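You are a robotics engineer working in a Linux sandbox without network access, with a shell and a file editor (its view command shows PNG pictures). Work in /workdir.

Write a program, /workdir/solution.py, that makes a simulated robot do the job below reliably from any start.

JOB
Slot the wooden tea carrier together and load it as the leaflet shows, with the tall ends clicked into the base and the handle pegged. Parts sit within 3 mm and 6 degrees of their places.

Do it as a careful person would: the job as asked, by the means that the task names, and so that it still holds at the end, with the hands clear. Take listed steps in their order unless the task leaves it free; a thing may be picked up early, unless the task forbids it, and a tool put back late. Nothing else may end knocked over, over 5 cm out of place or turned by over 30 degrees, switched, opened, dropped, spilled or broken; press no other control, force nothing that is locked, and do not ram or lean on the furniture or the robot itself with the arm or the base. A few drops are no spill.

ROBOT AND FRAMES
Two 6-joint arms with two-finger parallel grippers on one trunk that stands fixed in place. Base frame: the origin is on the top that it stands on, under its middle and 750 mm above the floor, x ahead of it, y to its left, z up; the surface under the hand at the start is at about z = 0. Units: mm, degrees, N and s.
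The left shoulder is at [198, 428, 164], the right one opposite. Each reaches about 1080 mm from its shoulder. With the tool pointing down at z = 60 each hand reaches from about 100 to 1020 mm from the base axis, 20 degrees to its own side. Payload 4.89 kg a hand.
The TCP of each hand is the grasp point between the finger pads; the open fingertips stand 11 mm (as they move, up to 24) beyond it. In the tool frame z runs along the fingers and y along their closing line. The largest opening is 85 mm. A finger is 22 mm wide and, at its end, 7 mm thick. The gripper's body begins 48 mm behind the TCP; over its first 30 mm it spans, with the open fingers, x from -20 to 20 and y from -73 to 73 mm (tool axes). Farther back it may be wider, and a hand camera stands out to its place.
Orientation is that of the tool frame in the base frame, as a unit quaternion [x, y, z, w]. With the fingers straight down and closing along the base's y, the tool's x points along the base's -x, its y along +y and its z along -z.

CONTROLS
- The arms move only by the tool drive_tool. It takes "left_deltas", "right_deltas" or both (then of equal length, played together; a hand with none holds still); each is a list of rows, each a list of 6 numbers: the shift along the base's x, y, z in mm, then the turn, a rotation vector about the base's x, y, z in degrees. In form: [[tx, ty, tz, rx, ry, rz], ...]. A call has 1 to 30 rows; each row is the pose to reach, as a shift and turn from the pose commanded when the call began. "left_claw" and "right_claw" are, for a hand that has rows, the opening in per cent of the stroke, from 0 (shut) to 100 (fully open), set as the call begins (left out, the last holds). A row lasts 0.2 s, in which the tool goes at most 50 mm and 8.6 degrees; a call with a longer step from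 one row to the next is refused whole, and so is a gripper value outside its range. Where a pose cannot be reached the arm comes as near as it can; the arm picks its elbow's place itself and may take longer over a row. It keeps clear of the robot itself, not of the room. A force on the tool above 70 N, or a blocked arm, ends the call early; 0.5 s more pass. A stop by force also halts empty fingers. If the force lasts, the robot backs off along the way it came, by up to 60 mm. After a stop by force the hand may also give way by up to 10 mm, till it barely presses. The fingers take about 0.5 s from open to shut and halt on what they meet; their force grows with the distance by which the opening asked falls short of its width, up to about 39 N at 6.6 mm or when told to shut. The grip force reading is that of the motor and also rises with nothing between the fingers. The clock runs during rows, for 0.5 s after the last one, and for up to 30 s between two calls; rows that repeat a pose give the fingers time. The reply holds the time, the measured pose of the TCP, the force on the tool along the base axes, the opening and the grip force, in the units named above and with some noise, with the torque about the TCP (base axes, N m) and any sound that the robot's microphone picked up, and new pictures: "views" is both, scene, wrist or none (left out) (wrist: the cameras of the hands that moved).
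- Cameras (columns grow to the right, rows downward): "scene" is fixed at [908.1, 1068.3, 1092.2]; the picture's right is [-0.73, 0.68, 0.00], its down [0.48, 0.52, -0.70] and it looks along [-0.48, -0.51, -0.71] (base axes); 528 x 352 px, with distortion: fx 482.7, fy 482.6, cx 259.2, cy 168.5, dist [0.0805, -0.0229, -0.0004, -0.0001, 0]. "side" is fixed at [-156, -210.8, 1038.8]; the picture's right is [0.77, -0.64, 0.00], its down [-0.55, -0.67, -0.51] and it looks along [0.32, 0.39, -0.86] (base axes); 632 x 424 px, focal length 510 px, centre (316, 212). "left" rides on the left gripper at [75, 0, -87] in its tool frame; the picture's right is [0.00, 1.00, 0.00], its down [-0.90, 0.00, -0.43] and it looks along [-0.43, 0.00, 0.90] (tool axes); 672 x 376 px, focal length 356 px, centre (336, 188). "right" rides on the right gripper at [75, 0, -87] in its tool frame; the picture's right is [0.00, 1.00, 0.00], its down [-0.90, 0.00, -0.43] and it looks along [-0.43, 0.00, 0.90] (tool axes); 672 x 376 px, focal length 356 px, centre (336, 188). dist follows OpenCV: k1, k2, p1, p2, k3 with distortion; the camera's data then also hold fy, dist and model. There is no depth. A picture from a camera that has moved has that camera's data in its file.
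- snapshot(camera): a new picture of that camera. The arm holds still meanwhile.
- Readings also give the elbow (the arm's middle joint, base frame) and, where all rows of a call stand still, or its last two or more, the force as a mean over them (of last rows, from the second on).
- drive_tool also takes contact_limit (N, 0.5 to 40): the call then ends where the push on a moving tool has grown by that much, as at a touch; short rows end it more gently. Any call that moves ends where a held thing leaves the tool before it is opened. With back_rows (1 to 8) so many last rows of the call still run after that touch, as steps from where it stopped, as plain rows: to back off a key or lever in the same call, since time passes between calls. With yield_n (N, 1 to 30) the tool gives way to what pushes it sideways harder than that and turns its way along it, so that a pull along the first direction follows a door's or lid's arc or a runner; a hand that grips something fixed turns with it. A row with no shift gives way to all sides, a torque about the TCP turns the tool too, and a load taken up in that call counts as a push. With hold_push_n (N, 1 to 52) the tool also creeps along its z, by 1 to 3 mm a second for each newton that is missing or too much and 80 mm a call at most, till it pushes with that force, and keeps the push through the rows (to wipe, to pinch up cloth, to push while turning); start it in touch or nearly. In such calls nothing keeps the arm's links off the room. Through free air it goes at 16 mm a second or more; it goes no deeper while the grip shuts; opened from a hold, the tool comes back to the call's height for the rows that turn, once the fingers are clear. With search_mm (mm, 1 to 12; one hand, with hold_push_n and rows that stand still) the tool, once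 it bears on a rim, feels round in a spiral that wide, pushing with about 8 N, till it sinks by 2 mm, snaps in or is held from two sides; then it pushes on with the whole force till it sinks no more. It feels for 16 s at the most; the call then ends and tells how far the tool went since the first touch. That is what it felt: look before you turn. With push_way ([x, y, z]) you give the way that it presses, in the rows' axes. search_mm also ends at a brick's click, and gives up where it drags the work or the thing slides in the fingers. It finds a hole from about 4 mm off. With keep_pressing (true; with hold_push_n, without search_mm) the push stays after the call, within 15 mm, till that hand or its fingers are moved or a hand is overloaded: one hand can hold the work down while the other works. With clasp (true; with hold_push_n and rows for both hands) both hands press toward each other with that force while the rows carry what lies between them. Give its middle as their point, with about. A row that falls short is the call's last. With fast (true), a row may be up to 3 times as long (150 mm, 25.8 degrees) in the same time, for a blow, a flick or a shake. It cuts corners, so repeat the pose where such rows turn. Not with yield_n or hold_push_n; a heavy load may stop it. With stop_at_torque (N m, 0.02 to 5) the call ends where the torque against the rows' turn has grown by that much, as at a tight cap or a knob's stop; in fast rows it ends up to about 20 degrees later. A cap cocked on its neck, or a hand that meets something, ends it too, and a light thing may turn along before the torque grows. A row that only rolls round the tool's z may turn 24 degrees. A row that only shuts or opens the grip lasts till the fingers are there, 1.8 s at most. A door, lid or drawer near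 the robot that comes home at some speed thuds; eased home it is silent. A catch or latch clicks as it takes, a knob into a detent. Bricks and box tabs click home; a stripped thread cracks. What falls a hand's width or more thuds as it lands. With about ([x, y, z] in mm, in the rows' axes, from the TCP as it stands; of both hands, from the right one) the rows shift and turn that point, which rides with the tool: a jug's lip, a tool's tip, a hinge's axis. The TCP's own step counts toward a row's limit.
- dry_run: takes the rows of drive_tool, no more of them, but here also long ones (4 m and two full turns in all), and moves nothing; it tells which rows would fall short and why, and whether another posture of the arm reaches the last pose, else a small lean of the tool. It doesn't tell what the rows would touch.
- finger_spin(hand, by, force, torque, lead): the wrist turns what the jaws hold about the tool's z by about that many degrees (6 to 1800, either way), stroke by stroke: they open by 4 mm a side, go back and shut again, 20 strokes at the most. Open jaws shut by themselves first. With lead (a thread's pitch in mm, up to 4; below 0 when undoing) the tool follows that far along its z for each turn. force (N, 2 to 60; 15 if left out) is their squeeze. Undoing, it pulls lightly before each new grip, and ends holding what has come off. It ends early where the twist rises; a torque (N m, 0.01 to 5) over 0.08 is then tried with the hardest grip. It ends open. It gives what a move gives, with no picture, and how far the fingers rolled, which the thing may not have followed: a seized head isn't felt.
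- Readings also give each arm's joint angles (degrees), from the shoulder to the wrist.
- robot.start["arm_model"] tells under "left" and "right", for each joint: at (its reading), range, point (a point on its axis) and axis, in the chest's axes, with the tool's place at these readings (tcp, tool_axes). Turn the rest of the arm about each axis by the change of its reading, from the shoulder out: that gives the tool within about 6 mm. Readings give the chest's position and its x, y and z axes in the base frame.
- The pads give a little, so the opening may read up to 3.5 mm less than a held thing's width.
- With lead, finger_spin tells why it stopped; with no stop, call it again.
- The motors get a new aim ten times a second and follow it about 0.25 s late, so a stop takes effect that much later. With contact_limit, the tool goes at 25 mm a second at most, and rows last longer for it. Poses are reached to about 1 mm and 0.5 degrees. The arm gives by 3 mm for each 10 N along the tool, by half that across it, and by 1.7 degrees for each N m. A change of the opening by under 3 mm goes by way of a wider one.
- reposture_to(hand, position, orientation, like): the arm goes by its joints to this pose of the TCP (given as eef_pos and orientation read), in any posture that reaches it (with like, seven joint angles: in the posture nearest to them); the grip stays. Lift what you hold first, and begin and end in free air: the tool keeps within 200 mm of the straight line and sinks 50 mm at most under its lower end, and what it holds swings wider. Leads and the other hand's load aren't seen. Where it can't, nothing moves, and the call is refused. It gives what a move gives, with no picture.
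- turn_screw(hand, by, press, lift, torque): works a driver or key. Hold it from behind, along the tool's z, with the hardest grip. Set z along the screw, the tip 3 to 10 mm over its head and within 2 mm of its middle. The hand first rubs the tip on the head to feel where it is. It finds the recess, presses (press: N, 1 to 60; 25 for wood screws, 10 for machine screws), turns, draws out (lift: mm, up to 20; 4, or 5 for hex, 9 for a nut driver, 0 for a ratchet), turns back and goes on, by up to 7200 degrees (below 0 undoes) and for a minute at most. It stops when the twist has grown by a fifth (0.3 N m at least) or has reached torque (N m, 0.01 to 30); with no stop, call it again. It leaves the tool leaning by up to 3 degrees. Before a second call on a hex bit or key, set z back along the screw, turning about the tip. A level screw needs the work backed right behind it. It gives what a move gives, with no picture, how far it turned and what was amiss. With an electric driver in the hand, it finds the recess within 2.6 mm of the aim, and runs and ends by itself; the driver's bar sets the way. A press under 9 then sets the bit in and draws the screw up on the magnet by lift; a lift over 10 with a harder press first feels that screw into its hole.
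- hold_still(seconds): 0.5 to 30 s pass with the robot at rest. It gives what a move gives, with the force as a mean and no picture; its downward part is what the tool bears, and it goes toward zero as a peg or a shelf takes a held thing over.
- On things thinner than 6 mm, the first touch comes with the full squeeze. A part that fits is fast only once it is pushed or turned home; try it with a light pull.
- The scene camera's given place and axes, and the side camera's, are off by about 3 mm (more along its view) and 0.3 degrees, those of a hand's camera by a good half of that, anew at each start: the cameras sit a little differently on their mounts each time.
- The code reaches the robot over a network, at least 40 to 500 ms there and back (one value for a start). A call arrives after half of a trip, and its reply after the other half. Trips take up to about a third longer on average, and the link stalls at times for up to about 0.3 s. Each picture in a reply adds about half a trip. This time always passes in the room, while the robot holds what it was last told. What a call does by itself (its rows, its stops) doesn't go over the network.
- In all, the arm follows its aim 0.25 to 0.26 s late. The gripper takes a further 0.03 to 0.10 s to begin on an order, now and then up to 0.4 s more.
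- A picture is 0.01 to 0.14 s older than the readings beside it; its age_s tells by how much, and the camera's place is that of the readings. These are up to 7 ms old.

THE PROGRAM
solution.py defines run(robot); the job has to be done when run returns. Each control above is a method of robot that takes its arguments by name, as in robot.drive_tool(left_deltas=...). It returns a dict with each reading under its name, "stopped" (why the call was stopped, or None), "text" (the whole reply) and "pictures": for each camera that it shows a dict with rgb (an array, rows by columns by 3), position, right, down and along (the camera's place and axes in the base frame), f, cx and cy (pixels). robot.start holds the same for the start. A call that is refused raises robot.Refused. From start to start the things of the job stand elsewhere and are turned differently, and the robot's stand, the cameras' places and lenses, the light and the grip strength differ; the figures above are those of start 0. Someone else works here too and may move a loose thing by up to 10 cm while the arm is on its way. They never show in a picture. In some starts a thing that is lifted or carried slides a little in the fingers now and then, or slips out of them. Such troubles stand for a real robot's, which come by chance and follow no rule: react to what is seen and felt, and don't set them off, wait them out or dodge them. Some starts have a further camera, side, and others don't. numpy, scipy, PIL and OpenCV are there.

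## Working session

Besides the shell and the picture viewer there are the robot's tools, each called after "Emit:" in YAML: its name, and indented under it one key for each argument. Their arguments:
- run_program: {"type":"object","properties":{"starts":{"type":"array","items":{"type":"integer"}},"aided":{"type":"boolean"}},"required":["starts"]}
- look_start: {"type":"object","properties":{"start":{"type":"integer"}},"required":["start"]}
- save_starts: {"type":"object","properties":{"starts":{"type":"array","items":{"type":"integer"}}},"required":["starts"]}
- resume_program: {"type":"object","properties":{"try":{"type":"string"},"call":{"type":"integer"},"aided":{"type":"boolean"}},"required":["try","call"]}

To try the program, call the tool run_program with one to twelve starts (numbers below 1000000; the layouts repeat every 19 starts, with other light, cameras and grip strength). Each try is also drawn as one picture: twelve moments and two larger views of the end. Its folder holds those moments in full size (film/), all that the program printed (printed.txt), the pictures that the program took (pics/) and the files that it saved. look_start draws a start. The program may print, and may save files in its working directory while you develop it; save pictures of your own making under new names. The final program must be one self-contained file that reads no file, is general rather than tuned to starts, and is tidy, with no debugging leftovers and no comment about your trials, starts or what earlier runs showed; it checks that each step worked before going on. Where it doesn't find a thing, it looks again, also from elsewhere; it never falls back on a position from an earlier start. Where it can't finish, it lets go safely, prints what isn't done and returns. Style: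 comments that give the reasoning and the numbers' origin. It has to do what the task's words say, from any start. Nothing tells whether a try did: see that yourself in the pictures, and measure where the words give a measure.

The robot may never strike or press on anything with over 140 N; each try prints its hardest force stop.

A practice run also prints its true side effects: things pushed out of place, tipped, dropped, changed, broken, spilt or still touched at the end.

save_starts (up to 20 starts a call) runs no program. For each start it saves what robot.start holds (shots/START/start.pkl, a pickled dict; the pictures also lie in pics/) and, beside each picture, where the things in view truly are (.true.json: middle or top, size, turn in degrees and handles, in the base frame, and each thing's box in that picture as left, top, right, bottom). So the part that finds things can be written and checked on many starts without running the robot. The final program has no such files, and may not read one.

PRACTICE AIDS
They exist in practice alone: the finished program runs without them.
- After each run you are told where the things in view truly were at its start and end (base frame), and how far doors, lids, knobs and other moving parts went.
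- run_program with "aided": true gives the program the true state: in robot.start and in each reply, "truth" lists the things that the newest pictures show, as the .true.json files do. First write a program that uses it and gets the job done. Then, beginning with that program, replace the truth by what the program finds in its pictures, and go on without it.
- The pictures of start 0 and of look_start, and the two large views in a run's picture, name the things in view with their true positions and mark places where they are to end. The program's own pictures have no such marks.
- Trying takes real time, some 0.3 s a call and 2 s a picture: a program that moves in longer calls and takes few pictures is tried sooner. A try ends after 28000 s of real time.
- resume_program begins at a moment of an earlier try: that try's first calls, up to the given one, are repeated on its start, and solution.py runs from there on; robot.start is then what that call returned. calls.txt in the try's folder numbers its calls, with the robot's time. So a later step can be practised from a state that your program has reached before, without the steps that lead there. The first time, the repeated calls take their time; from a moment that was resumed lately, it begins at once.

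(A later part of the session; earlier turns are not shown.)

```bash
cd /workdir; wc -l src/*.py dev/*.py | tail -60; cat build.sh; ls runs | tail -30
```

```text
   423 src/a_geometry.py
   207 src/b_arms.py
   358 src/c_motion.py
   278 src/d_vision.py
   311 src/e_find.py
   259 src/f_eyes.py
   385 src/g_plan.py
   673 src/h_job.py
    54 dev/base.py
     4 dev/blob.py
    27 dev/c1.py
    10 dev/crop.py
    36 dev/drop.py
    17 dev/e1.py
    39 dev/e2.py
    54 dev/e3.py
    22 dev/e4.py
    40 dev/e5.py
    12 dev/ed.py
    22 dev/fake.py
    43 dev/g1.py
    37 dev/g2.py
    33 dev/g3.py
    25 dev/g4.py
    39 dev/k1.py
    12 dev/k2.py
    35 dev/k3.py
    24 dev/k4.py
    15 dev/lidz.py
   142 dev/log.py
    14 dev/map.py
    20 dev/n1.py
    35 dev/off.py
    20 dev/p1.py
    21 dev/replay.py
    15 dev/s1.py
    11 dev/s2.py
     9 dev/sheet.py
    17 dev/show.py
    42 dev/state.py
    10 dev/t1.py
    11 dev/t2.py
    28 dev/t3.py
     8 dev/tr.py
    25 dev/truth.py
    35 dev/util.py
    55 dev/vt.py
    23 dev/x1.py
    35 dev/x2.py
    33 dev/x3.py
    11 dev/x4.py
    27 dev/x5.py
  4141 total
#!/bin/bash
# usage: build.sh [dev files...]
cd /workdir && cat src/*.py "$@" > solution.py && python3 -m py_compile solution.py && wc -l solution.py
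027_start21
027_start22
027_start23
027_start24
027_start25
027_start26
027_start28
027_start31
028_start38
028_start39
028_start40
028_start41
028_start42
028_start43
028_start44
028_start47
028_start49
028_start52
028_start53
028_start54
029_start4
030_start4
032_start57
032_start58
032_start59
032_start60
032_start61
032_start62
032_start63
032_start64
```

```bash
cd /workdir; cat src/a_geometry.py src/b_arms.py
```

```text
"""Slots the wooden tea carrier together and loads it, in the leaflet's order.

The hand cameras find the parts and fit their edge models. Each grasp and path is chosen with
a model of both arms and of what stands on the table. Joints are made by feel, because their
play (0.4 mm a side) is finer than the arms' steps, and each is checked before the next one.
Units: mm, degrees, N. A pose is a 4 x 4 matrix in the base frame unless it is named otherwise.
"""
import collections
import contextlib
import copy
import functools
import heapq
import itertools

import cv2
import numpy as np
from scipy import ndimage
from scipy.spatial import cKDTree
from scipy.spatial.transform import Rotation

X, Y, Z = np.eye(3)


class Trouble(Exception):
    """A step did not work out; the text says what was seen or felt."""


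class Missing(Trouble):
    """Things that belong together are not where they were believed to be. They are likeliest
    to be in `region`: near there, or near the places that they have passed."""

    def __init__(self, group, text=None, passed=()):
        super().__init__(text or f"the {group[0].name} is not where it was")
        self.group = group
        self.region = around([group[0].middle, *passed], 150)  # people move things by up to 100


class NoWay(Trouble):
    """No free way was found, or the robot would not follow it; nothing was touched."""


# ---------------------------------------------------------------------------------------------
# Poses
# ---------------------------------------------------------------------------------------------

def pose(x=0.0, y=0.0, z=0.0, yaw=0.0, pitch=0.0, roll=0.0):
    T = np.eye(4)
    T[:3, :3] = Rotation.from_euler("ZYX", [yaw, pitch, roll], degrees=True).as_matrix()
    T[:3, 3] = x, y, z
    return T


def inv(T):
    out = np.eye(4)
    out[:3, :3] = T[:3, :3].T
    out[:3, 3] = -T[:3, :3].T @ T[:3, 3]
    return out


def apply(T, points):
    return np.asarray(points, float) @ T[:3, :3].T + T[:3, 3]


def twist(step):
    """The pose for a shift and a rotation vector, six numbers; or the poses for rows of them."""
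    step = np.asarray(step, float)
    T = np.tile(np.eye(4), (*step.shape[:-1], 1, 1))
    T[..., :3, :3] = Rotation.from_rotvec(step[..., 3:], degrees=True).as_matrix()
    T[..., :3, 3] = step[..., :3]
    return T


def untwist(T):
    return np.r_[T[:3, 3], Rotation.from_matrix(T[:3, :3]).as_rotvec(degrees=True)]


def moved(T, shift):
    out = T.copy()
    out[:3, 3] += shift
    return out


def delta(start, end):
    """The shift and turn in base axes from one pose to another: a row of drive_tool."""
    turn = Rotation.from_matrix(end[:3, :3] @ start[:3, :3].T)
    return np.r_[end[:3, 3] - start[:3, 3], turn.as_rotvec(degrees=True)]


def between(start, end, share):
    step = delta(start, end) * share
    T = twist(step)
    T[:3, :3] = T[:3, :3] @ start[:3, :3]
    T[:3, 3] += start[:3, 3]
    return T


def norm(v):
    return np.linalg.norm(v, axis=-1)


def unit(v):
    return v / np.maximum(norm(v), 1e-9)[..., None]


def yaw_of(T):
    return np.degrees(np.arctan2(T[1, 0], T[0, 0]))


def tilt_of(T):
    return np.degrees(np.arccos(np.clip(T[2, 2], -1, 1)))


def wrap(angle, period=360):
    return (angle + period / 2) % period - period / 2


def around(points, reach):
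    """The ranges of x and y within reach of the points."""
    return tuple(zip(np.min(points, 0)[:2] - reach, np.max(points, 0)[:2] + reach))


def beads(start, end, spacing):
    """Evenly spaced points from start to end, both included."""
    start, end = np.array(start, float), np.array(end, float)
    return np.linspace(start, end, max(2, int(np.ceil(norm(end - start) / spacing)) + 1))


FINGERS_DOWN = pose(pitch=180)  # the tool's z down and its camera on the side of -x


def tool_at(x, y, z, yaw=0.0, lean=0.0):
    """A tool pose. A lean above 0 points the fingers away from the camera's side."""
    return pose(x, y, z, yaw, -lean) @ FINGERS_DOWN


# ---------------------------------------------------------------------------------------------
# Shapes: solids to keep clear of, balls for when they are carried, and edges to look for
# ---------------------------------------------------------------------------------------------

def lift_outline(points, axis, level):
    """Points of a flat outline in space; the outline's axes are the two other than `axis`."""
    return np.insert(np.asarray(points, float), axis, level, axis=1)


def outward_normals(outline):
    sides = np.roll(outline, -1, 0) - outline
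    area = np.sum(outline[:, 0] * sides[:, 1] - outline[:, 1] * sides[:, 0])
    return unit(np.c_[sides[:, 1], -sides[:, 0]]) * np.sign(area)


class Solid:
    """A convex outline drawn out along one axis from low to high."""

    def __init__(self, outline, axis, low, high):
        outline = np.array(outline, float)
        sides = outward_normals(outline)
        self.normals = np.vstack([lift_outline(sides, axis, 0), np.eye(3)[axis], -np.eye(3)[axis]])
        self.offsets = np.r_[np.sum(sides * outline, 1), high, -low]
        self.corners = np.vstack([lift_outline(outline, axis, level) for level in (low, high)])

    def distance(self, points):
        heights = points @ self.normals.T - self.offsets
        side, cap = heights[..., :-2].max(-1), heights[..., -2:].max(-1)
        outside = np.hypot(np.maximum(side, 0), np.maximum(cap, 0))
        return outside + np.minimum(np.maximum(side, cap), 0)

    def hides(self, eye, points, grow):
        """Whether the solid, grown all round, stands between the eye and each point."""
        room = self.offsets + grow - self.normals @ eye
        rate = (points - eye) @ self.normals.T
        rate[np.abs(rate) < 1e-9] = 1e-9
        reach = room / rate
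        enter = np.where(rate < 0, reach, 0).max(1)
        leave = np.where(rate > 0, reach, 1).min(1)
        return np.maximum(enter, 0) < np.minimum(leave, 1)


def block(x0, x1, y0, y1, z0, z1):
    return Solid([(x0, y0), (x1, y0), (x1, y1), (x0, y1)], 2, z0, z1)


def drum(radius, z0, z1):
    angles = np.radians(np.arange(0, 360, 22.5))
    return Solid(radius * np.c_[np.cos(angles), np.sin(angles)], 2, z0, z1)


def mirrored(half):
    """An outline that is symmetric about its second axis, from its right half."""
    return list(half) + [(-a, b) for a, b in reversed(half)]


def outline_edges(outline, axis, low, high, hole=False):
    """Edges of a drawn-out outline as (start, end, one face's normal, the other's)."""
    outline = np.array(outline, float)
    sides = lift_outline(outward_normals(outline), axis, 0) * (-1 if hole else 1)
    lower, upper = (lift_outline(outline, axis, level) for level in (low, high))
    cap, edges = np.eye(3)[axis], []
    for i in range(len(outline)):
        j = (i + 1) % len(outline)
        edges += [(lower[i], lower[j], sides[i], -cap), (upper[i], upper[j], sides[i], cap)]
        if sides[i] @ sides[j] < 0.8:
            edges.append((lower[j], upper[j], sides[i], sides[j]))
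    return edges


class Shape:
    """A thing's form in its own frame, whose origin is the middle of its foot.

    edges are straight; rings are (x, radius, z, +1 for an outer or -1 for an inner rim, +1 if
    the flat face looks up); walls are (radius, z, radius, z) of turned surfaces, which show
    only their contour.
    """

    def __init__(self, name, solids, balls=(), edges=(), rings=(), walls=(), pitch=4.0):
        self.name, self.solids, self.walls = name, solids, walls
        self.balls = np.array(balls, float).reshape(-1, 4)
        self.corners = np.vstack([solid.corners for solid in solids])
        self.low, self.high = self.corners.min(0), self.corners.max(0)
        self.middle, self.radius = (self.low + self.high) / 2, norm(self.high - self.low) / 2
        self.box = np.array(list(itertools.product(*zip(self.low, self.high))))  # odd ones on top
        self.round = len(walls) > 0
        rows = []  # point, tangent, two normals, number of the edge
        for number, (start, end, first, second) in enumerate(edges):
            start, end = np.array(start, float), np.array(end, float)
            length = norm(end - start)
            along = (end - start) / length
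            if length >= 5:  # shorter edges drown in the blur of their corners
                spacing = pitch if length > 20 else 1.5
                rows += [np.r_[point, along, first, second, number]
                         for point in beads(start + 2 * along, end - 2 * along, spacing)]
        for number, (x, radius, z, outer, up) in enumerate(rings, len(edges)):
            for a in np.linspace(0, 2 * np.pi, int(np.clip(2.5 * radius, 20, 56)), False):
                out = np.array([np.cos(a), np.sin(a), 0])
                rows.append(np.r_[radius * out + (x, 0, z), np.cross(Z, out), outer * out, up * Z,
                                  number])
        self.samples = np.array(rows).reshape(-1, 13)

    def distance(self, points):
        return np.min([solid.distance(points) for solid in self.solids], 0)

    def edges_seen_from(self, eye):
        """Points, tangents and edge numbers of the edges that face the eye (own frame)."""
        s = self.samples
        sight = unit(eye - s[:, :3])
        s = s[np.maximum(np.sum(sight * s[:, 6:9], 1), np.sum(sight * s[:, 9:12], 1)) > 0.05]
        parts = [s[:, [0, 1, 2, 3, 4, 5, 12]]]
        away, heading = max(norm(eye[:2]), 1e-6), np.arctan2(eye[1], eye[0])
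        for number, (r0, z0, r1, z1) in enumerate(self.walls):
            # The contour lies where the wall's normal is square to the line of sight.
            slope = (r1 - r0) / (z1 - z0)
            cosine = (r0 + slope * (eye[2] - z0)) / away
            for side in (-1, 1) if abs(cosine) < 0.95 else ():
                a = heading + side * np.arccos(cosine)
                ends = [np.array([r * np.cos(a), r * np.sin(a), z]) for r, z in ((r0, z0), (r1, z1))]
                points = beads(*ends, 2.5)
                tail = np.r_[unit(ends[1] - ends[0]), -3 * number - side - 2]
                parts.append(np.c_[points, np.tile(tail, (len(points), 1))])
        s = np.vstack(parts)
        return s[:, :3], s[:, 3:6], s[:, 6]


def balls_along(path, radius, spacing):
    return [(*point, radius) for start, end in zip(path, path[1:])
            for point in beads(start, end, spacing)]


# The kit's sizes, measured on hand-camera pictures redrawn on a millimetre grid.
BASE_TOP, GROOVE_FLOOR = 18.0, 8.0
END_GROOVE, CROSS_GROOVE, RAIL_NOTCH = 114.0, 38.0, 74.0  # from the carrier's middle
WINDOW = 115.0     # the middle of a tall end's 20 x 16 window above its foot
PEG_HOLE = 130.0   # from the bar's middle
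PEG_SHAFT = 24.0   # the length of a peg below its head
RACK_FLOOR, BAR_REST = 5.0, 24.0  # where boards stand in their racks and the bar lies on its own


def notched(level, depth, places):
    """Outline points, toward -x, of 9 mm notches with 2.5 mm chamfers; depth < 0 cuts down."""
    lip = np.sign(depth) * 2.5
    return [(x + dx, level + dz) for x in sorted(places, reverse=True) for dx, dz in (
        (7, 0), (4.5, lip), (4.5, depth), (-4.5, depth), (-4.5, lip), (-7, 0))]


def board(name, outline, pieces, holes=()):
    """An 8 mm board along x. The solid pieces are convex and leave the notches filled."""
    edges = outline_edges(outline, 1, -4, 4)
    for hole in holes:
        edges += outline_edges(hole, 1, -4, 4, hole=True)
    balls = []
    for piece in pieces:
        piece = np.array(piece, float)
        inner = lift_outline(piece - 4 * np.sign(piece - piece.mean(0)), 1, 0)
        balls += balls_along([*inner, inner[0]], 4.5, 14)
    return Shape(name, [Solid(piece, 1, -4, 4) for piece in pieces], balls, edges)


def plain_board(name, half, height, top=(), bottom=()):
    outline = ([(half, 0), (half, height)] + notched(height, -21, top)
               + [(-half, height), (-half, 0)] + notched(0, 21.5, bottom)[::-1])
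    return board(name, outline, [mirrored([(half, 0), (half, height)])])


def tall_end():
    neck = [(25, 100), (22.5, 125), (19.5, 131), (13, 134)]
    outline = mirrored([(90, 0), (90, 52)] + notched(52, -21, [RAIL_NOTCH]) + [(55, 52)] + neck)
    pieces = [mirrored([(90, 0), (90, 52)]), mirrored([(55, 52), (25, 100)]), mirrored(neck)]
    return board("tall end", outline, pieces, [mirrored([(10, WINDOW - 8), (10, WINDOW + 8)])])


def grooved_base():
    def top_edges(x, half_x, half_y, hole):
        outline = [(x + a * half_x, b * half_y) for a, b in ((-1, -1), (1, -1), (1, 1), (-1, 1))]
        edges = outline_edges(outline, 2, 0, BASE_TOP, hole)
        return [edge for edge in edges if min(edge[0][2], edge[1][2]) > 0]

    edges = top_edges(0, 134, 98, False)
    for x in (-END_GROOVE, -CROSS_GROOVE, CROSS_GROOVE, END_GROOVE):
        edges += top_edges(x, 4.5, 90.6, True)
    rim = [(x, y, 10) for x, y in ((-125, -89), (125, -89), (125, 89), (-125, 89), (-125, -89))]
    return Shape("base", [block(-134, 134, -98, 98, 0, BASE_TOP)], balls_along(rim, 9.5, 12), edges)


def handle_bar():
    outline = mirrored([(146, -9), (149, -6), (149, 6), (146, 9)])
    edges = outline_edges(outline, 2, 0, 14)
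    edges = [edge for edge in edges if max(abs(edge[0][0]), abs(edge[1][0])) < 149]
    for end in (-1, 1):  # the tips are chamfered by 3 mm all round
        edges += [((149 * end, -6, z), (149 * end, 6, z), end * X, up * Z)
                  for z, up in ((11, 1), (3, -1))]
        edges += [((149 * end, 6 * side, 3), (149 * end, 6 * side, 11), end * X, side * Y)
                  for side in (-1, 1)]
    return Shape("handle bar", [block(-146, 146, -9, 9, 0, 14)],
                 balls_along([(-141, 0, 7), (141, 0, 7)], 9, 12), edges,
                 rings=[(x, 4.4, 14, -1, 1) for x in (-PEG_HOLE, PEG_HOLE)])


def rack(name, half_x, half_y, height):
    outline = mirrored([(half_x, -half_y), (half_x, half_y)])
    edges = [edge for edge in outline_edges(outline, 2, 0, height) if edge[3][2] > 0]
    return Shape(name, [block(-half_x, half_x, -half_y, half_y, 0, height)], edges=edges)


def leaflet():
    """420 x 300 mm, leaning back at 60 degrees over a foot 200 deep; origin under its lower edge."""
    corners = [(0, -210, 2), (0, 210, 2), (150, 210, 262), (150, -210, 262)]
    face = np.array([-0.866, 0, 0.5])
    edges = [(corners[i - 1], corners[i], face, face) for i in range(4)]
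    return Shape("leaflet", [Solid([(0, 0), (200, 0), (152, 262), (149, 262)], 1, -210, 210)],
                 edges=edges, pitch=8)


def turned(name, steps, rings, walls, edges=()):
    """A round thing; steps are (radius, z0, z1) of the drums that make it up."""
    balls = []
    for radius, z0, z1 in steps:
        small = min(radius, 6.0, (z1 - z0) / 2)
        count = 1 if small == radius else int(np.ceil(radius / 2))
        for a in np.linspace(0, 2 * np.pi, count, False):
            foot = (radius - small) * np.array([np.cos(a), np.sin(a), 0])
            balls += balls_along([foot + (z0 + small) * Z, foot + (z1 - small) * Z], small, 16)
    return Shape(name, [drum(*step) for step in steps], balls, edges,
                 [(0, *ring) for ring in rings], walls)


def creamer():
    """A belly under a flared rim, which is drawn out toward +x for the spout."""
    edges = []
    for side in (-1, 1):  # the rim shows as a bright line with two edges
        rim = [(28 + side, -2.5), (28 + side, 2.5)] + [
            (21.6 + 1.2 * side) * np.array([np.cos(a), np.sin(a)]) for a in np.radians(np.linspace(44, 316, 15))]
        edges += [edge for edge in outline_edges(rim, 2, 0, 74, hole=side < 0) if edge[3][2] > 0]
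    return turned("creamer", [(26.5, 0, 42), (22.5, 42, 74)], [],
                  [(26.5, 9, 26.5, 22), (26, 29, 21, 48)], edges)


BASE, TALL_END, BAR, LEAFLET = grooved_base(), tall_end(), handle_bar(), leaflet()
CROSS = plain_board("cross board", 90, 52, top=(-RAIL_NOTCH, 0, RAIL_NOTCH))
CENTRE = plain_board("centre board", 108, 42, bottom=(-CROSS_GROOVE, CROSS_GROOVE))
RAIL = plain_board("side rail", 128, 42,
                   bottom=(-END_GROOVE, -CROSS_GROOVE, CROSS_GROOVE, END_GROOVE))
END_RACK, RAIL_RACK = rack("end rack", 99, 77, 18), rack("rail rack", 135, 57, 18)
BAR_RACK = rack("bar rack", 110, 36, BAR_REST)
PEG = turned("peg", [(3.7, 0, PEG_SHAFT), (7.5, PEG_SHAFT, 50)],
             [(6.8, 49, 1, 1), (7.3, PEG_SHAFT + 0.5, 1, -1), (2.2, 0, 1, -1)],
             [(7.5, 25, 7.5, 46), (3.7, 5, 3.7, 20)])
CUP = turned("cup", [(22, 0, 20), (25.5, 20, 40), (27.5, 40, 68)],
             [(27.5, 68, 1, 1), (24.3, 68, -1, 1)], [(22.5, 4, 27.3, 40), (27.5, 44, 27.5, 65)])
POT = turned("sugar pot", [(27, 0, 58)],
             [(27, 58, 1, 1), (23.5, 58, -1, 1), (26.5, 1.5, 1, -1)], [(27, 5, 27, 55)])
CREAMER = creamer()
LID = turned("lid", [(27, 0, 10), (7.5, 10, 27)],
             [(26.8, 10, 1, 1), (27, 7, 1, -1), (7.3, 26, 1, 1)], [(7.5, 15, 7.5, 24)])

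BOARDS, CROCKERY = (TALL_END, CROSS, CENTRE, RAIL), (CUP, POT, CREAMER, LID)

# The camera mast between the arms: foot, bracket and pole.
MAST = Shape("mast", [drum(56, 0, 75), block(-120, 80, -34, 34, 70, 112),
                      Solid([(-21, 100), (15, 100), (-210, 1050), (-246, 1050)], 1, -18, 18)])


class Thing:
    """Something on the table, in a hand or in the carrier, and where it is believed to be."""

    def __init__(self, shape, at):
        self.shape, self.pose = shape, at
        self.name = shape.name
        self.group = [self]  # the things that it stands in or with, itself included
        self.fallen = False  # whether it may lie any way up, and on anything

    @property
    def middle(self):
        return apply(self.pose, self.shape.middle)

    @property
    def balls(self):
        return np.c_[apply(self.pose, self.shape.balls[:, :3]), self.shape.balls[:, 3]]

    def leave(self):
        self.group.remove(self)
        self.group = [self]

    def join(self, host):
        self.group = host.group
        self.group.append(self)


# ---------------------------------------------------------------------------------------------
# The arms: kinematics and room
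# ---------------------------------------------------------------------------------------------

OPEN = 85.0  # the full stroke


def fingertip(gap):
    """How far the tips stand beyond the TCP: the pads swing on 57 mm links, from 24 to 11."""
    return 24 - 54.6 * (1 - np.sqrt(1 - ((gap / 2 - 5.2) / 57.15) ** 2))


def linkage(gap):
    """(y, z) in the tool frame of one finger's root, outer pivot and knuckle."""
    tip = fingertip(gap)
    knuckle = np.interp(gap, (0, 30, OPEN), (56, 61, 65)), -np.interp(gap, (0, 30, OPEN), (63, 72, 86))
    return (gap / 2 + 8, tip - 42), (gap / 2 + 26, tip - 50), knuckle


@functools.cache
def hand_balls(gap):
    """The gripper with its camera as balls in the tool frame, from its silhouettes."""
    tip, (root, pivot, knuckle) = fingertip(gap), linkage(gap)
    balls = [(0, y, z, 20) for y, z in ((-7, -68), (7, -68), (-22, -80), (22, -80))]
    balls += [(25 * np.cos(a), 25 * np.sin(a), -111, 15) for a in np.arange(8) * np.pi / 4]
    balls += [(0, 0, -135, 40), (81, 0, -97, 20), (60, 0, -108, 10), (46, 0, -115, 10),
              (-39, 0, -95, 19), (-39, 0, -108, 19)]
    for side in (-1, 1):
        for x in (-7.5, 0, 7.5):
            y = side * (gap / 2 + 3.6)
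            balls += balls_along([(x, y, tip - 3.6), (x, y, tip - 33)], 3.6, 8)
        for x in (-1, 1):
            y = side * (gap / 2 + 9)
            balls += balls_along([(4 * x, y, tip - 11), (4 * x, y, tip - 34)], 4.7, 8)
            path = [(8.5 * x, side * y, z) for y, z in ((18, -66), root, pivot, knuckle)]
            balls += balls_along(path, 8.5, 14)
    return np.array(balls, float)


@functools.cache
def hand_shape(gap):
    """The gripper as solids in the tool frame, for what it hides."""
    tip, (root, pivot, knuckle) = fingertip(gap), linkage(gap)
    solids = [block(-20, 20, -28, 28, -100, -48), drum(38, -200, -97)]
    for side in (-1, 1):
        def piece(points, half):
            points = np.array(points, np.float32) * np.float32([side, 1])
            return Solid(cv2.convexHull(points)[:, 0], 0, -half, half)

        inner = gap / 2
        solids += [piece([(inner, tip), (inner + 7, tip), (inner, tip - 38), (inner + 7, tip - 38)], 11),
                   piece([(inner + y, tip - z) for y in (7, 14) for z in (5, 45)], 8),
                   piece([np.add(point, (y, z)) for point in ((18, -66), root, pivot, knuckle)
                          for y in (-7, 7) for z in (-7, 7)], 18)]
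    return Shape("hand", solids)


class Arm:
    """One arm: its joints, its gripper and what that holds."""

    def __init__(self, name, model, chest):
        self.name, self.side = name, 1 if name == "right" else -1
        points = np.array(model["point"]) + chest
        self.hub = np.round(points[0])  # on the first axis, level with the shoulder
        across = unit(points[1] - points[0])
        self.offsets = (points[[1, 3, 5]] - points[0]) @ across  # upper arm, forearm, wrist
        self.upper = np.sqrt(norm(points[3] - points[1]) ** 2 - np.diff(self.offsets)[0] ** 2)
        self.fore = norm(points[4] - points[3])
        tcp, fingers = np.array(model["tcp"]) + chest, np.array(model["tool_axes"][2])
        self.tool_length = (tcp - points[5]) @ fingers
        self.wrist = norm(tcp - self.tool_length * fingers - points[5])
        # Limits with 4 degrees to spare, and away from the stretched elbow and the straight
        # wrist, where small tool moves need large joint moves.
        self.limits = np.delete(np.array(model["range"]), 2, 0) + (4, -4)
        self.limits[2, 0], self.limits[4] = 18, (25, 155)
        self.q, self.tool, self.gap = np.zeros(6), np.eye(4), OPEN
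        self.held, self.grip = None, None  # a thing, and its pose in the tool frame
        self.held_width = 0.0              # the opening when the fingers had shut on it
        self.lens = np.eye(4)              # the reported camera in the tool frame
        self.eye = np.eye(4)               # the true camera in the frame of the reported one
        self.level = 0.0                   # what to add to the heights that this arm reports

    def frames(self, q):
        """The joints' places, the shoulder's side and the tool's poses for rows of angles."""
        a = np.radians(np.atleast_2d(q)).T[:, :, None]
        ahead = np.cos(a[0]) * X + self.side * np.sin(a[0]) * Y
        across = self.side * np.cross(Z, ahead)

        def toward(angle):
            return np.sin(angle) * ahead + np.cos(angle) * Z

        elbow = self.hub + self.upper * toward(a[1])
        wrist1 = elbow + self.fore * toward(a[1] + a[2])
        link = toward(a[1] + a[2] - a[3] + np.pi / 2)
        wrist2 = wrist1 + self.offsets[2] * across
        wrist3 = wrist2 + self.wrist * link
        z = np.sin(a[4]) * toward(a[1] + a[2] - a[3] + np.pi) + np.cos(a[4]) * across
        x = -np.cos(a[5]) * link - self.side * np.sin(a[5]) * np.cross(z, link)
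        tools = np.tile(np.eye(4), (len(x), 1, 1))
        tools[:, :3] = np.stack([x, np.cross(z, x), z, wrist3 + self.tool_length * z], 2)
        return (elbow, wrist1, wrist2, wrist3, link, ahead, across), tools

    def tools(self, q):
        return self.frames(q)[1]

    def solve(self, tools):
        """Joint angles in the elbow-up posture for tool poses; NaN where there are none."""
        tools = np.asarray(tools).reshape(-1, 4, 4)
        x, z = tools[:, :3, 0], tools[:, :3, 2]
        w = tools[:, :3, 3] - self.tool_length * z - self.hub
        with np.errstate(invalid="ignore", divide="ignore"):
            share = self.offsets[2] / norm(w[:, :2])
            share[share > 0.85] = np.nan  # the first joint would have to race here
            heading = np.arctan2(w[:, 1], w[:, 0]) - self.side * np.arcsin(share)
            ahead = np.c_[np.cos(heading), np.sin(heading), 0 * heading]
            bend = np.arccos(np.sum(z * self.side * np.cross(Z, ahead), 1))
            pitch = np.arctan2(-np.sum(z * ahead, 1), -z[:, 2])
            link = np.cos(pitch)[:, None] * ahead - np.sin(pitch)[:, None] * Z
            w = w - self.wrist * link
            out, up = np.sum(w * ahead, 1), w[:, 2]
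            elbow = np.arccos((out ** 2 + up ** 2 - self.upper ** 2 - self.fore ** 2)
                              / (2 * self.upper * self.fore))
            shoulder = np.arctan2(out, up) - np.arctan2(self.fore * np.sin(elbow),
                                                        self.upper + self.fore * np.cos(elbow))
            roll = np.arctan2(-self.side * np.sum(x * np.cross(z, link), 1), -np.sum(x * link, 1))
            q = np.degrees(np.c_[self.side * heading, shoulder, elbow, shoulder + elbow - pitch,
                                 bend, roll])
            q[:, 0] = wrap(q[:, 0])
            q[~np.all((q > self.limits[:, 0]) & (q < self.limits[:, 1]), 1)] = np.nan
        return q

    def link_balls(self, q):
        """Balls of the column, upper arm, forearm and wrist for rows of angles, and the tools.

        The radii are those of the housings and tubes as the scene camera shows them. Toward the
        elbow and the column's foot they are more, as the robot's own guard keeps further off there.
        """
        (elbow, wrist1, wrist2, wrist3, link, ahead, across), tools = self.frames(q)
        hub, z = self.hub + 0 * elbow, tools[:, :3, 2]
        outer, inner = self.offsets[0] * across, self.offsets[1] * across

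        def row(start, end, radius, count):
            centres = np.linspace(start, end, count, axis=1)
            return np.concatenate([centres, np.full((len(centres), count, 1), radius)], 2)

        cap = [row(hub + outer + 46 * across + 38 * (np.cos(a) * ahead + np.sin(a) * Z),
                   hub, 22, 1) for a in np.arange(8) * np.pi / 4]
        groups = ([row(hub * (1, 1, 0), hub * (1, 1, 0.3), 77, 2),
                   row(hub * (1, 1, 0.5), hub + 10 * Z, 64, 4)],
                  [row(hub + 0.5 * outer, hub + outer, 62, 3), *cap,
                   row(hub + outer, elbow + outer, np.linspace(50, 74, 13)[:, None], 13),
                   row(elbow + 1.1 * outer, elbow + inner, 74, 5)],
                  [row(elbow + inner, wrist1 + inner, 42, 13),
                   row(elbow + inner, 0.8 * elbow + 0.2 * wrist1 + inner, 56, 3)],
                  [row(wrist1 - 20 * across, wrist2, 44, 6), row(wrist2 - 22 * link, wrist3, 44, 5),
                   row(wrist3 - 22 * z, wrist3 + 80 * z, 43, 5)])
        return [np.concatenate(group, 1) for group in groups], tools

    def carried_balls(self, tools, gap, load=None):
        """Balls of the gripper and of its load, (shape, pose in the tool frame), at tool poses."""
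        def place(balls):
            centres = balls[:, :3] @ tools[:, :3, :3].transpose(0, 2, 1) + tools[:, None, :3, 3]
            return np.concatenate([centres, np.tile(balls[:, 3:], (len(tools), 1, 1))], 2)

        held = np.zeros((0, 4))
        if load:
            held = np.c_[apply(load[1], load[0].balls[:, :3]), load[0].balls[:, 3]]
        return place(hand_balls(round(gap))), place(held)

    @property
    def load(self):
        return (self.held.shape, self.grip) if self.held else None

    def hold(self, thing, grip):
        self.held, self.grip, self.held_width = thing, grip, self.gap

    def bare_balls(self, q, gap):
        """Balls of the whole arm without a load, for rows of angles."""
        links, tools = self.link_balls(q)
        return np.concatenate([*links, self.carried_balls(tools, gap)[0]], 1)

    def all_balls(self, q):
        return np.vstack([self.bare_balls(q, self.gap)[0], self.carried_balls(self.tools(q), 0, self.load)[1][0]])


def gaps_between(first, second):
    """The least gap, for each configuration, between two sets of balls."""
    if not first.shape[-2] or not second.shape[-2]:
        return np.full(len(first), np.inf)
    a, b = first[..., :3], second[..., :3]
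    squares = (np.sum(a * a, -1)[..., None] + np.sum(b * b, -1)[..., None, :]
               - 2 * a @ np.swapaxes(b, -1, -2))
    gaps = np.sqrt(np.maximum(squares, 0)) - first[..., 3:] - second[..., None, :, 3]
    return gaps.min((-1, -2))


def gaps_to(things, balls, enough=60.0):
    """The least gap, for each configuration, from balls to things; exact up to `enough`."""
    gaps = np.full(balls.shape[:2], enough)
    for thing in things:
        near = norm(balls[..., :3] - thing.middle) - balls[..., 3] < thing.shape.radius + enough
        if near.any():
            found = thing.shape.distance(apply(inv(thing.pose), balls[near][:, :3]))
            gaps[near] = np.minimum(gaps[near], found - balls[near][:, 3])
    return gaps.min(1, initial=enough)
```

```bash
cd /workdir; cat src/c_motion.py
```

```text
# ---------------------------------------------------------------------------------------------
# Moving
# ---------------------------------------------------------------------------------------------

ROW_SHIFT, ROW_TURN = 45.0, 8.0  # a little under what a row may do
TRAVEL_MARGIN = 20.0   # to things, for fast moves: these cut corners by some 10 mm
ROBOT_MARGIN = 26.0    # the robot's own guard stops the arm at about 20 mm by this model
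OVER_ALL = 165.0       # above the tallest thing that somebody may move (a tall end, 142)
TUCKED = -20, 55, 35, 90, 0  # the joints after the first: the hand 640 high, 220 from the column
TABLE_X = -90.0, 680.0  # a load stays over this part of the table, in case it slips

# Where the arms do not go: the chairs behind the table and the wall beyond it.
KEEP_OUT = [Thing(Shape("chairs", [block(-900, -260, -1200, 1200, -300, 200)]), np.eye(4)),
            Thing(Shape("wall", [block(860, 1200, -1500, 1500, -300, 1500)]), np.eye(4)),
            Thing(MAST, np.eye(4))]
GROUND = Thing(Shape("table", [block(-130, 700, -900, 900, -30, 0)]), np.eye(4))


def sweep(poses, shift=12.0, turn=4.0):
    """Poses close enough together to check the straight runs between the given ones."""
    out = [poses[0]]
    for start, end in zip(poses, poses[1:]):
        step = delta(start, end)
        count = int(np.ceil(max(norm(step[:3]) / shift, norm(step[3:]) / turn, 1)))
        out += [between(start, end, (i + 1) / count) for i in range(count)]
    return np.array(out)


def camera_pose(picture):
    T = np.eye(4)
    T[:3] = np.array([picture[key] for key in ("right", "down", "along", "position")]).T
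    T[:3, :3] = Rotation.from_matrix(T[:3, :3]).as_matrix()
    return T


def eased(length):
    """Shares of a run that is `length` full rows long; it starts and ends with short rows."""
    count = int(np.ceil(length + min(1.6, 3 * length) + 1e-6))
    steps = np.minimum(0.25 + 0.4 * np.minimum(np.arange(count), np.arange(count)[::-1]), 1)
    while steps.sum() < length:
        steps = np.insert(steps, len(steps) // 2, 1.0)
    return np.cumsum(steps) / steps.sum()


class Run:
    """Straight runs of the tool close to things, with the opening and the load that it has.

    `gripped` may touch the fingers, and `bearing` may touch the load.
    """

    def __init__(self, poses, gap, load=None, gripped=(), bearing=(), margin=2.0):
        self.poses, self.gap, self.load = poses, gap, load
        self.gripped, self.bearing, self.margin = gripped, bearing, margin


class Rig:
    """The two arms among the things on the table."""

    def __init__(self, robot):
        self.robot, start = robot, robot.start
        chest = np.array(start["chest position"])
        self.arms = [Arm(name, start["arm_model"][name], chest) for name in ("left", "right")]
        self.things = []
        self.robot_margin = ROBOT_MARGIN
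        self.clicks = 0  # the catches that were heard to take, less those heard to let go
        self.random = np.random.default_rng(0)
        self.read(start)
        for arm in self.arms:
            arm.aim = arm.tool
            arm.lens = inv(arm.tool) @ camera_pose(start["pictures"][arm.name])

    def other(self, arm):
        return self.arms[arm is self.arms[0]]

    def listen(self, reply):
        for line in reply.get("text", "").splitlines():
            if line.startswith("heard"):
                self.clicks += line.count("snap") - line.count("pop")
        return reply

    def read(self, reply):
        for arm in self.arms:
            arm.tool = np.eye(4)
            arm.tool[:3, :3] = Rotation.from_quat(reply[arm.name + "_orientation"]).as_matrix()
            arm.tool[:3, 3] = reply[arm.name + "_eef_pos"] + arm.level * Z
            arm.q = np.delete(reply[arm.name + "_joint angles"], 2)
            arm.gap = min(reply[arm.name + "_finger_gap"], OPEN)
            arm.force = np.array(reply[arm.name + "_force"])
            arm.torque = np.array(reply[arm.name + "_wrist_torque"])
            if arm.held:
                arm.held.pose = arm.tool @ arm.grip
        return reply

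    # --- room ---

    def slack(self, arm, q, run=None, partner=None):
        """For rows of angles, the clearance beyond what is needed; below 0 they are not free.

        Without a run, the hand is as it is now and needs room to travel. `partner` gives
        the other arm's balls where it is not to be taken as it stands.
        """
        run = run or Run(None, arm.gap, arm.load, margin=TRAVEL_MARGIN)
        other = self.other(arm)
        (column, upper, fore, wrist), tools = arm.link_balls(q)
        hand, load = arm.carried_balls(tools, run.gap, run.load)
        links, end = np.concatenate([upper, fore, wrist], 1), np.concatenate([hand, load], 1)
        trunk = np.concatenate([column, upper], 1)
        things = [thing for thing in self.things if thing not in (arm.held, other.held)]
        partner = other.all_balls(other.q) if partner is None else partner
        gaps = [gaps_to(things, links) - 8,
                gaps_to([t for t in things if t not in run.gripped], hand) - run.margin,
                gaps_to([t for t in things if t not in (*run.gripped, *run.bearing)], load)
                - run.margin,
                gaps_to(KEEP_OUT, links) - 24,
                gaps_to(KEEP_OUT, end) - run.margin - 5,
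                gaps_between(hand, trunk) - self.robot_margin,
                gaps_between(np.concatenate([fore, wrist], 1), column) - self.robot_margin,
                gaps_between(end, fore) - 10,
                gaps_between(np.concatenate([links, hand], 1), partner) - self.robot_margin,
                np.minimum(gaps_between(load, trunk), gaps_between(load, partner)) - run.margin - 5,
                (links[..., 2] - links[..., 3]).min(1) - 20,
                (hand[..., 2] - hand[..., 3]).min(1) - min(run.margin, 10) + 1]
        if run.load:
            middle = (tools @ run.load[1])[:, 0] @ np.r_[run.load[0].middle, 1]
            gaps += [middle - TABLE_X[0], TABLE_X[1] - middle]
            if not run.bearing:
                gaps.append((load[..., 2] - load[..., 3]).min(1) - run.margin)
        return np.min(gaps, 0)

    def least_slack(self, arm):
        """A plan that was free for a thing on the table has to hold when it sits a little
        differently in the hand; the last part of its way is made by feel."""
        return -4.0 if arm.held else 0.0

    def room_for(self, arm, runs, partner=None):
        """The least slack along the runs, or the first found to be too little; -inf where the arm
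        cannot follow them."""
        angles = [arm.solve(sweep(run.poses)) for run in runs]
        if any(np.isnan(q).any() or np.abs(np.diff(q, axis=0)).max(initial=0) > 40 for q in angles):
            return -np.inf
        least = np.inf
        for run, q in zip(runs, angles):
            for part in (q[-1:], q[:-1]):  # the end is the likeliest to be tight
                if len(part) and least >= self.least_slack(arm):
                    least = min(least, self.slack(arm, part, run, partner).min())
        return least

    @contextlib.contextmanager
    def imagining(self, without=(), besides=()):
        """Plans for a while as if some things were gone, or others there."""
        things = self.things
        self.things = [thing for thing in things if thing not in without] + list(besides)
        try:
            yield
        finally:
            self.things = things

    def touching(self, thing):
        """A thing and those that it stands on or leans against."""
        return [other for other in self.things if gaps_to([other], thing.balls[None])[0] < 4]

    def post(self, arm):
        """The balls of an arm that stay where they are however it moves."""
        return arm.link_balls(arm.q)[0][0][0]

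    # --- planning ---

    def free(self, arm, path, allowance):
        """Whether a path of straight legs in joint space is free."""
        for start, end in zip(path, path[1:]):
            q = beads(start, end, 3.0)
            for part in (q[1::5], np.delete(q, np.s_[1::5], 0)):
                if not len(part):
                    continue
                # An end that is itself tight may be left or neared, but not made tighter.
                allowed = np.min([np.where(norm(part - at) < 25, spare, 0) for at, spare in allowance], 0)
                if (self.slack(arm, part) < allowed).any():
                    return False
        return True

    def route(self, arm, goal, wander):
        """Joint angles from here to the goal: straight, else up and over, else with the swing of
        the first joint apart, else by wandering."""
        start = arm.q
        allowance = [(q, min(self.slack(arm, q)[0] - 2, 0)) for q in (start, goal)]
        if self.free(arm, [start, goal], allowance):
            return [start, goal]
        ends = arm.tools(np.array([start, goal]))
        detours = [arm.solve([moved(T, max(height - T[2, 3], 0) * Z) for T in ends])
                   for height in (300, 380, 460, 540)]
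        detours += [[np.r_[start[0], goal[1:]]], [np.r_[goal[0], start[1:]]]]
        for detour in detours:
            path = [start, *detour, goal]
            if not np.isnan(detour).any() and self.free(arm, path, allowance):
                return path
        trees = [[start]], [[goal]]  # each entry is a path from the tree's root
        for turn in range(wander):
            heading, out = np.radians(self.random.uniform(-180, 180)), self.random.uniform(250, 700)
            spot = arm.hub + out * np.array([np.cos(heading), np.sin(heading), 0])
            q = arm.solve(tool_at(*spot[:2], self.random.uniform(250, 600),
                                  self.random.uniform(-180, 180)))[0]
            if np.isnan(q[0]) or self.slack(arm, q)[0] < 0:
                continue
            reached = []
            for tree in trees:
                near = sorted(tree, key=lambda path: norm(path[-1] - q))[:3]
                path = next((p for p in near if self.free(arm, [p[-1], q], allowance)), None)
                if path:
                    tree.append(path + [q])
                    reached.append(path)
            if len(reached) == 2:
                return reached[0] + [q] + reached[1][::-1]
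        return None

    def rests(self, arm):
        """Joint angles in which the idle arm can wait, the nearest first."""
        swings = sorted(range(-160, 161, 16), key=lambda swing: abs(swing - arm.q[0]))
        return [np.r_[swing, TUCKED] for swing in swings]

    def clear_of(self, arm, runs):
        """A test of whether the other arm, at given angles, leaves this one room for the runs."""
        angles = np.vstack([arm.solve(sweep(run.poses, 30, 10)) for run in runs])
        body = arm.bare_balls(angles, max(run.gap for run in runs))
        loads = [arm.carried_balls(sweep(run.poses, 30, 10), run.gap, run.load)[1] for run in runs]

        def clear(q):
            partner = self.other(arm).all_balls(q)
            return (gaps_between(body, partner).min() > self.robot_margin + 2
                    and all(gaps_between(load, partner).min() > 9 for load in loads))

        return clear

    def rests_for(self, arm, runs):
        """Yields the other arm's rests that leave this one room for the runs."""
        other, clear = self.other(arm), self.clear_of(arm, runs)
        for q in self.rests(other):
            if clear(q) and self.slack(other, q, partner=self.post(arm))[0] >= 0:
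                yield q

    def way_to(self, arm, goal, rests, wander):
        """(arm, path) for the other arm to one of its rests, and for this one to the goal."""
        other = self.other(arm)
        here = other.q
        for rest in rests:
            if rest is here or self.slack(other, rest)[0] >= 0:
                aside = [here] if rest is here else self.route(other, rest, wander // 4)
                if aside:
                    other.q = rest
                    path = self.route(arm, goal, wander)
                    other.q = here
                    if path:
                        return [(other, aside), (arm, path)]
                wander //= 2
        return None

    def travel(self, arm, target, runs=(), alone=False):
        """Takes the hand through free air to a pose. Unless it is to move alone, the other arm
        is tucked away where it leaves room for the way there and for the runs that follow."""
        goal, here = arm.solve(target)[0], arm.q
        runs = [*runs, Run([target], arm.gap, arm.load)]
        if self.room_for(arm, runs, None if alone else self.post(self.other(arm))) < self.least_slack(arm):
            raise NoWay(f"no room for the {arm.name} hand at {target[:3, 3].round()}")
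        rests = [self.other(arm).q] if alone else list(self.rests_for(arm, runs))
        # An arm that stands in the other's way steps aside first: low if it has a load to keep.
        low = (-10, 95, 85, 90, here[5]) if arm.held else TUCKED
        steps = [] if alone else [np.r_[here[0] + swing, low] for swing in (0, -30, 30, -60, 60)]
        for step, wander in [(here, 0), *((q, 0) for q in steps), (here, 120)]:
            if step is here or abs(step[0]) < 160 and self.slack(arm, step)[0] >= 0:
                aside = [here] if step is here else self.route(arm, step, 0)
                arm.q = step
                paths = aside and self.way_to(arm, goal, rests, wander)
                arm.q = here
                if paths:
                    for mover, path in [(arm, aside), *paths]:
                        self.follow(mover, path)
                    return
        raise NoWay(f"no free way for the {arm.name} hand to {target[:3, 3].round()}")

    # --- driving ---

    def drive(self, arm, poses, opening=None, **options):
        """One call of drive_tool through the poses. Returns its reply."""
        options[arm.name + "_deltas"] = [delta(arm.aim, T).tolist() for T in poses]
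        if opening is not None:
            options[arm.name + "_claw"] = float(np.clip(100 * opening / OPEN, 0, 100))
        passed = [hand.held.middle for hand in self.arms if hand.held]
        try:
            reply = self.read(self.listen(self.robot.drive_tool(**options)))
        except self.robot.Refused as refusal:
            raise NoWay(f"the robot refused a move: {refusal}") from refusal
        # Rows count from the pose last commanded. After a stop that is where the tool stands.
        arm.aim = poses[-1]
        if reply["stopped"] or "hold_push_n" in options or "out of reach" in reply["text"]:
            arm.aim = arm.tool
        for hand in self.arms:
            if hand.held and (hand.gap < 0.6 * hand.held_width or "left the tool" in str(reply["stopped"])):
                thing, hand.held = hand.held, None
                thing.fallen = True
                raise Missing([thing], f"the {thing.name} slipped out of the {hand.name} hand", passed)
        if "out of reach" in reply["text"] and not reply["stopped"] and norm(delta(poses[-1], arm.tool)) > 3:
            raise NoWay(f"the {arm.name} hand fell short of {poses[-1][:3, 3].round()}")
        return reply

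    def drive_all(self, arm, poses):
        """Drives through free air; anything that stops the hand there is a trouble."""
        turn = sum(norm(delta(a, b)[3:]) for a, b in zip([arm.aim, *poses], poses))
        most = 30 if turn < 170 else 21  # a rotation vector stands for half a turn at most
        for part in np.array_split(np.array(poses), int(np.ceil(len(poses) / most))):
            reply = self.drive(arm, part)
            if reply["stopped"]:
                raise Trouble(f"the {arm.name} hand was stopped on its way: {reply['stopped']}")

    def follow(self, arm, path):
        poses = []
        for start, end in zip(path, path[1:]):
            if np.abs(end - start).max() < 0.6:
                continue
            tools = arm.tools(np.linspace(start, end, 40))
            steps = np.array([delta(a, b) for a, b in zip(tools, tools[1:])])
            rows = np.r_[0, np.cumsum(np.max([norm(steps[:, :3]) / ROW_SHIFT, norm(steps[:, 3:]) / ROW_TURN,
                                              np.full(39, np.abs(end - start).max() / 39 / 14)], 0))]
            shares = np.interp(eased(rows[-1]) * rows[-1], rows, np.linspace(0, 1, 40))
            poses += list(arm.tools(start + shares[:, None] * (end - start)))
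        if poses:
            self.drive_all(arm, poses)

    def line(self, arm, *targets, speed=ROW_SHIFT):
        """Straight moves through free air, with rows of `speed` mm at most."""
        poses = []
        for start, end in zip([arm.aim, *targets], targets):
            step = delta(start, end)
            length = max(norm(step[:3]) / speed, norm(step[3:]) / ROW_TURN, 0.01)
            poses += [between(start, end, share) for share in eased(length)]
        self.drive_all(arm, poses)

    def feel(self, arm, target, limit, step=4.0):
        """A slow straight move that ends at a touch of `limit` N. Returns whether it did."""
        move = delta(arm.aim, target)
        count = int(np.clip(np.ceil(max(norm(move[:3]) / step, norm(move[3:]) / 1.5)), 1, 30))
        rows = [between(arm.aim, target, (i + 1) / count) for i in range(count)]
        return bool(self.drive(arm, rows, contact_limit=limit)["stopped"])

    def settle(self, arm, target, point=(0, 0, 0), within=0.5):
        """Corrects the aim until a point that rides on the tool reads right. The joints stick
        and slip by about 0.7 mm, so three corrections do all that can be done."""
        for _ in range(3):
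            off = apply(target, point) - apply(arm.tool, point)
            turn = delta(arm.tool, target)[3:]
            if norm(off) < within and norm(turn) < 0.3:
                break
            aim = target @ inv(arm.tool) @ arm.aim
            self.drive(arm, [*sweep([arm.aim, aim], 8, 3)[1:], aim])

    def open(self, arm, gap):
        if abs(arm.gap - gap) > 1.5:
            self.drive(arm, [arm.aim], gap)
```

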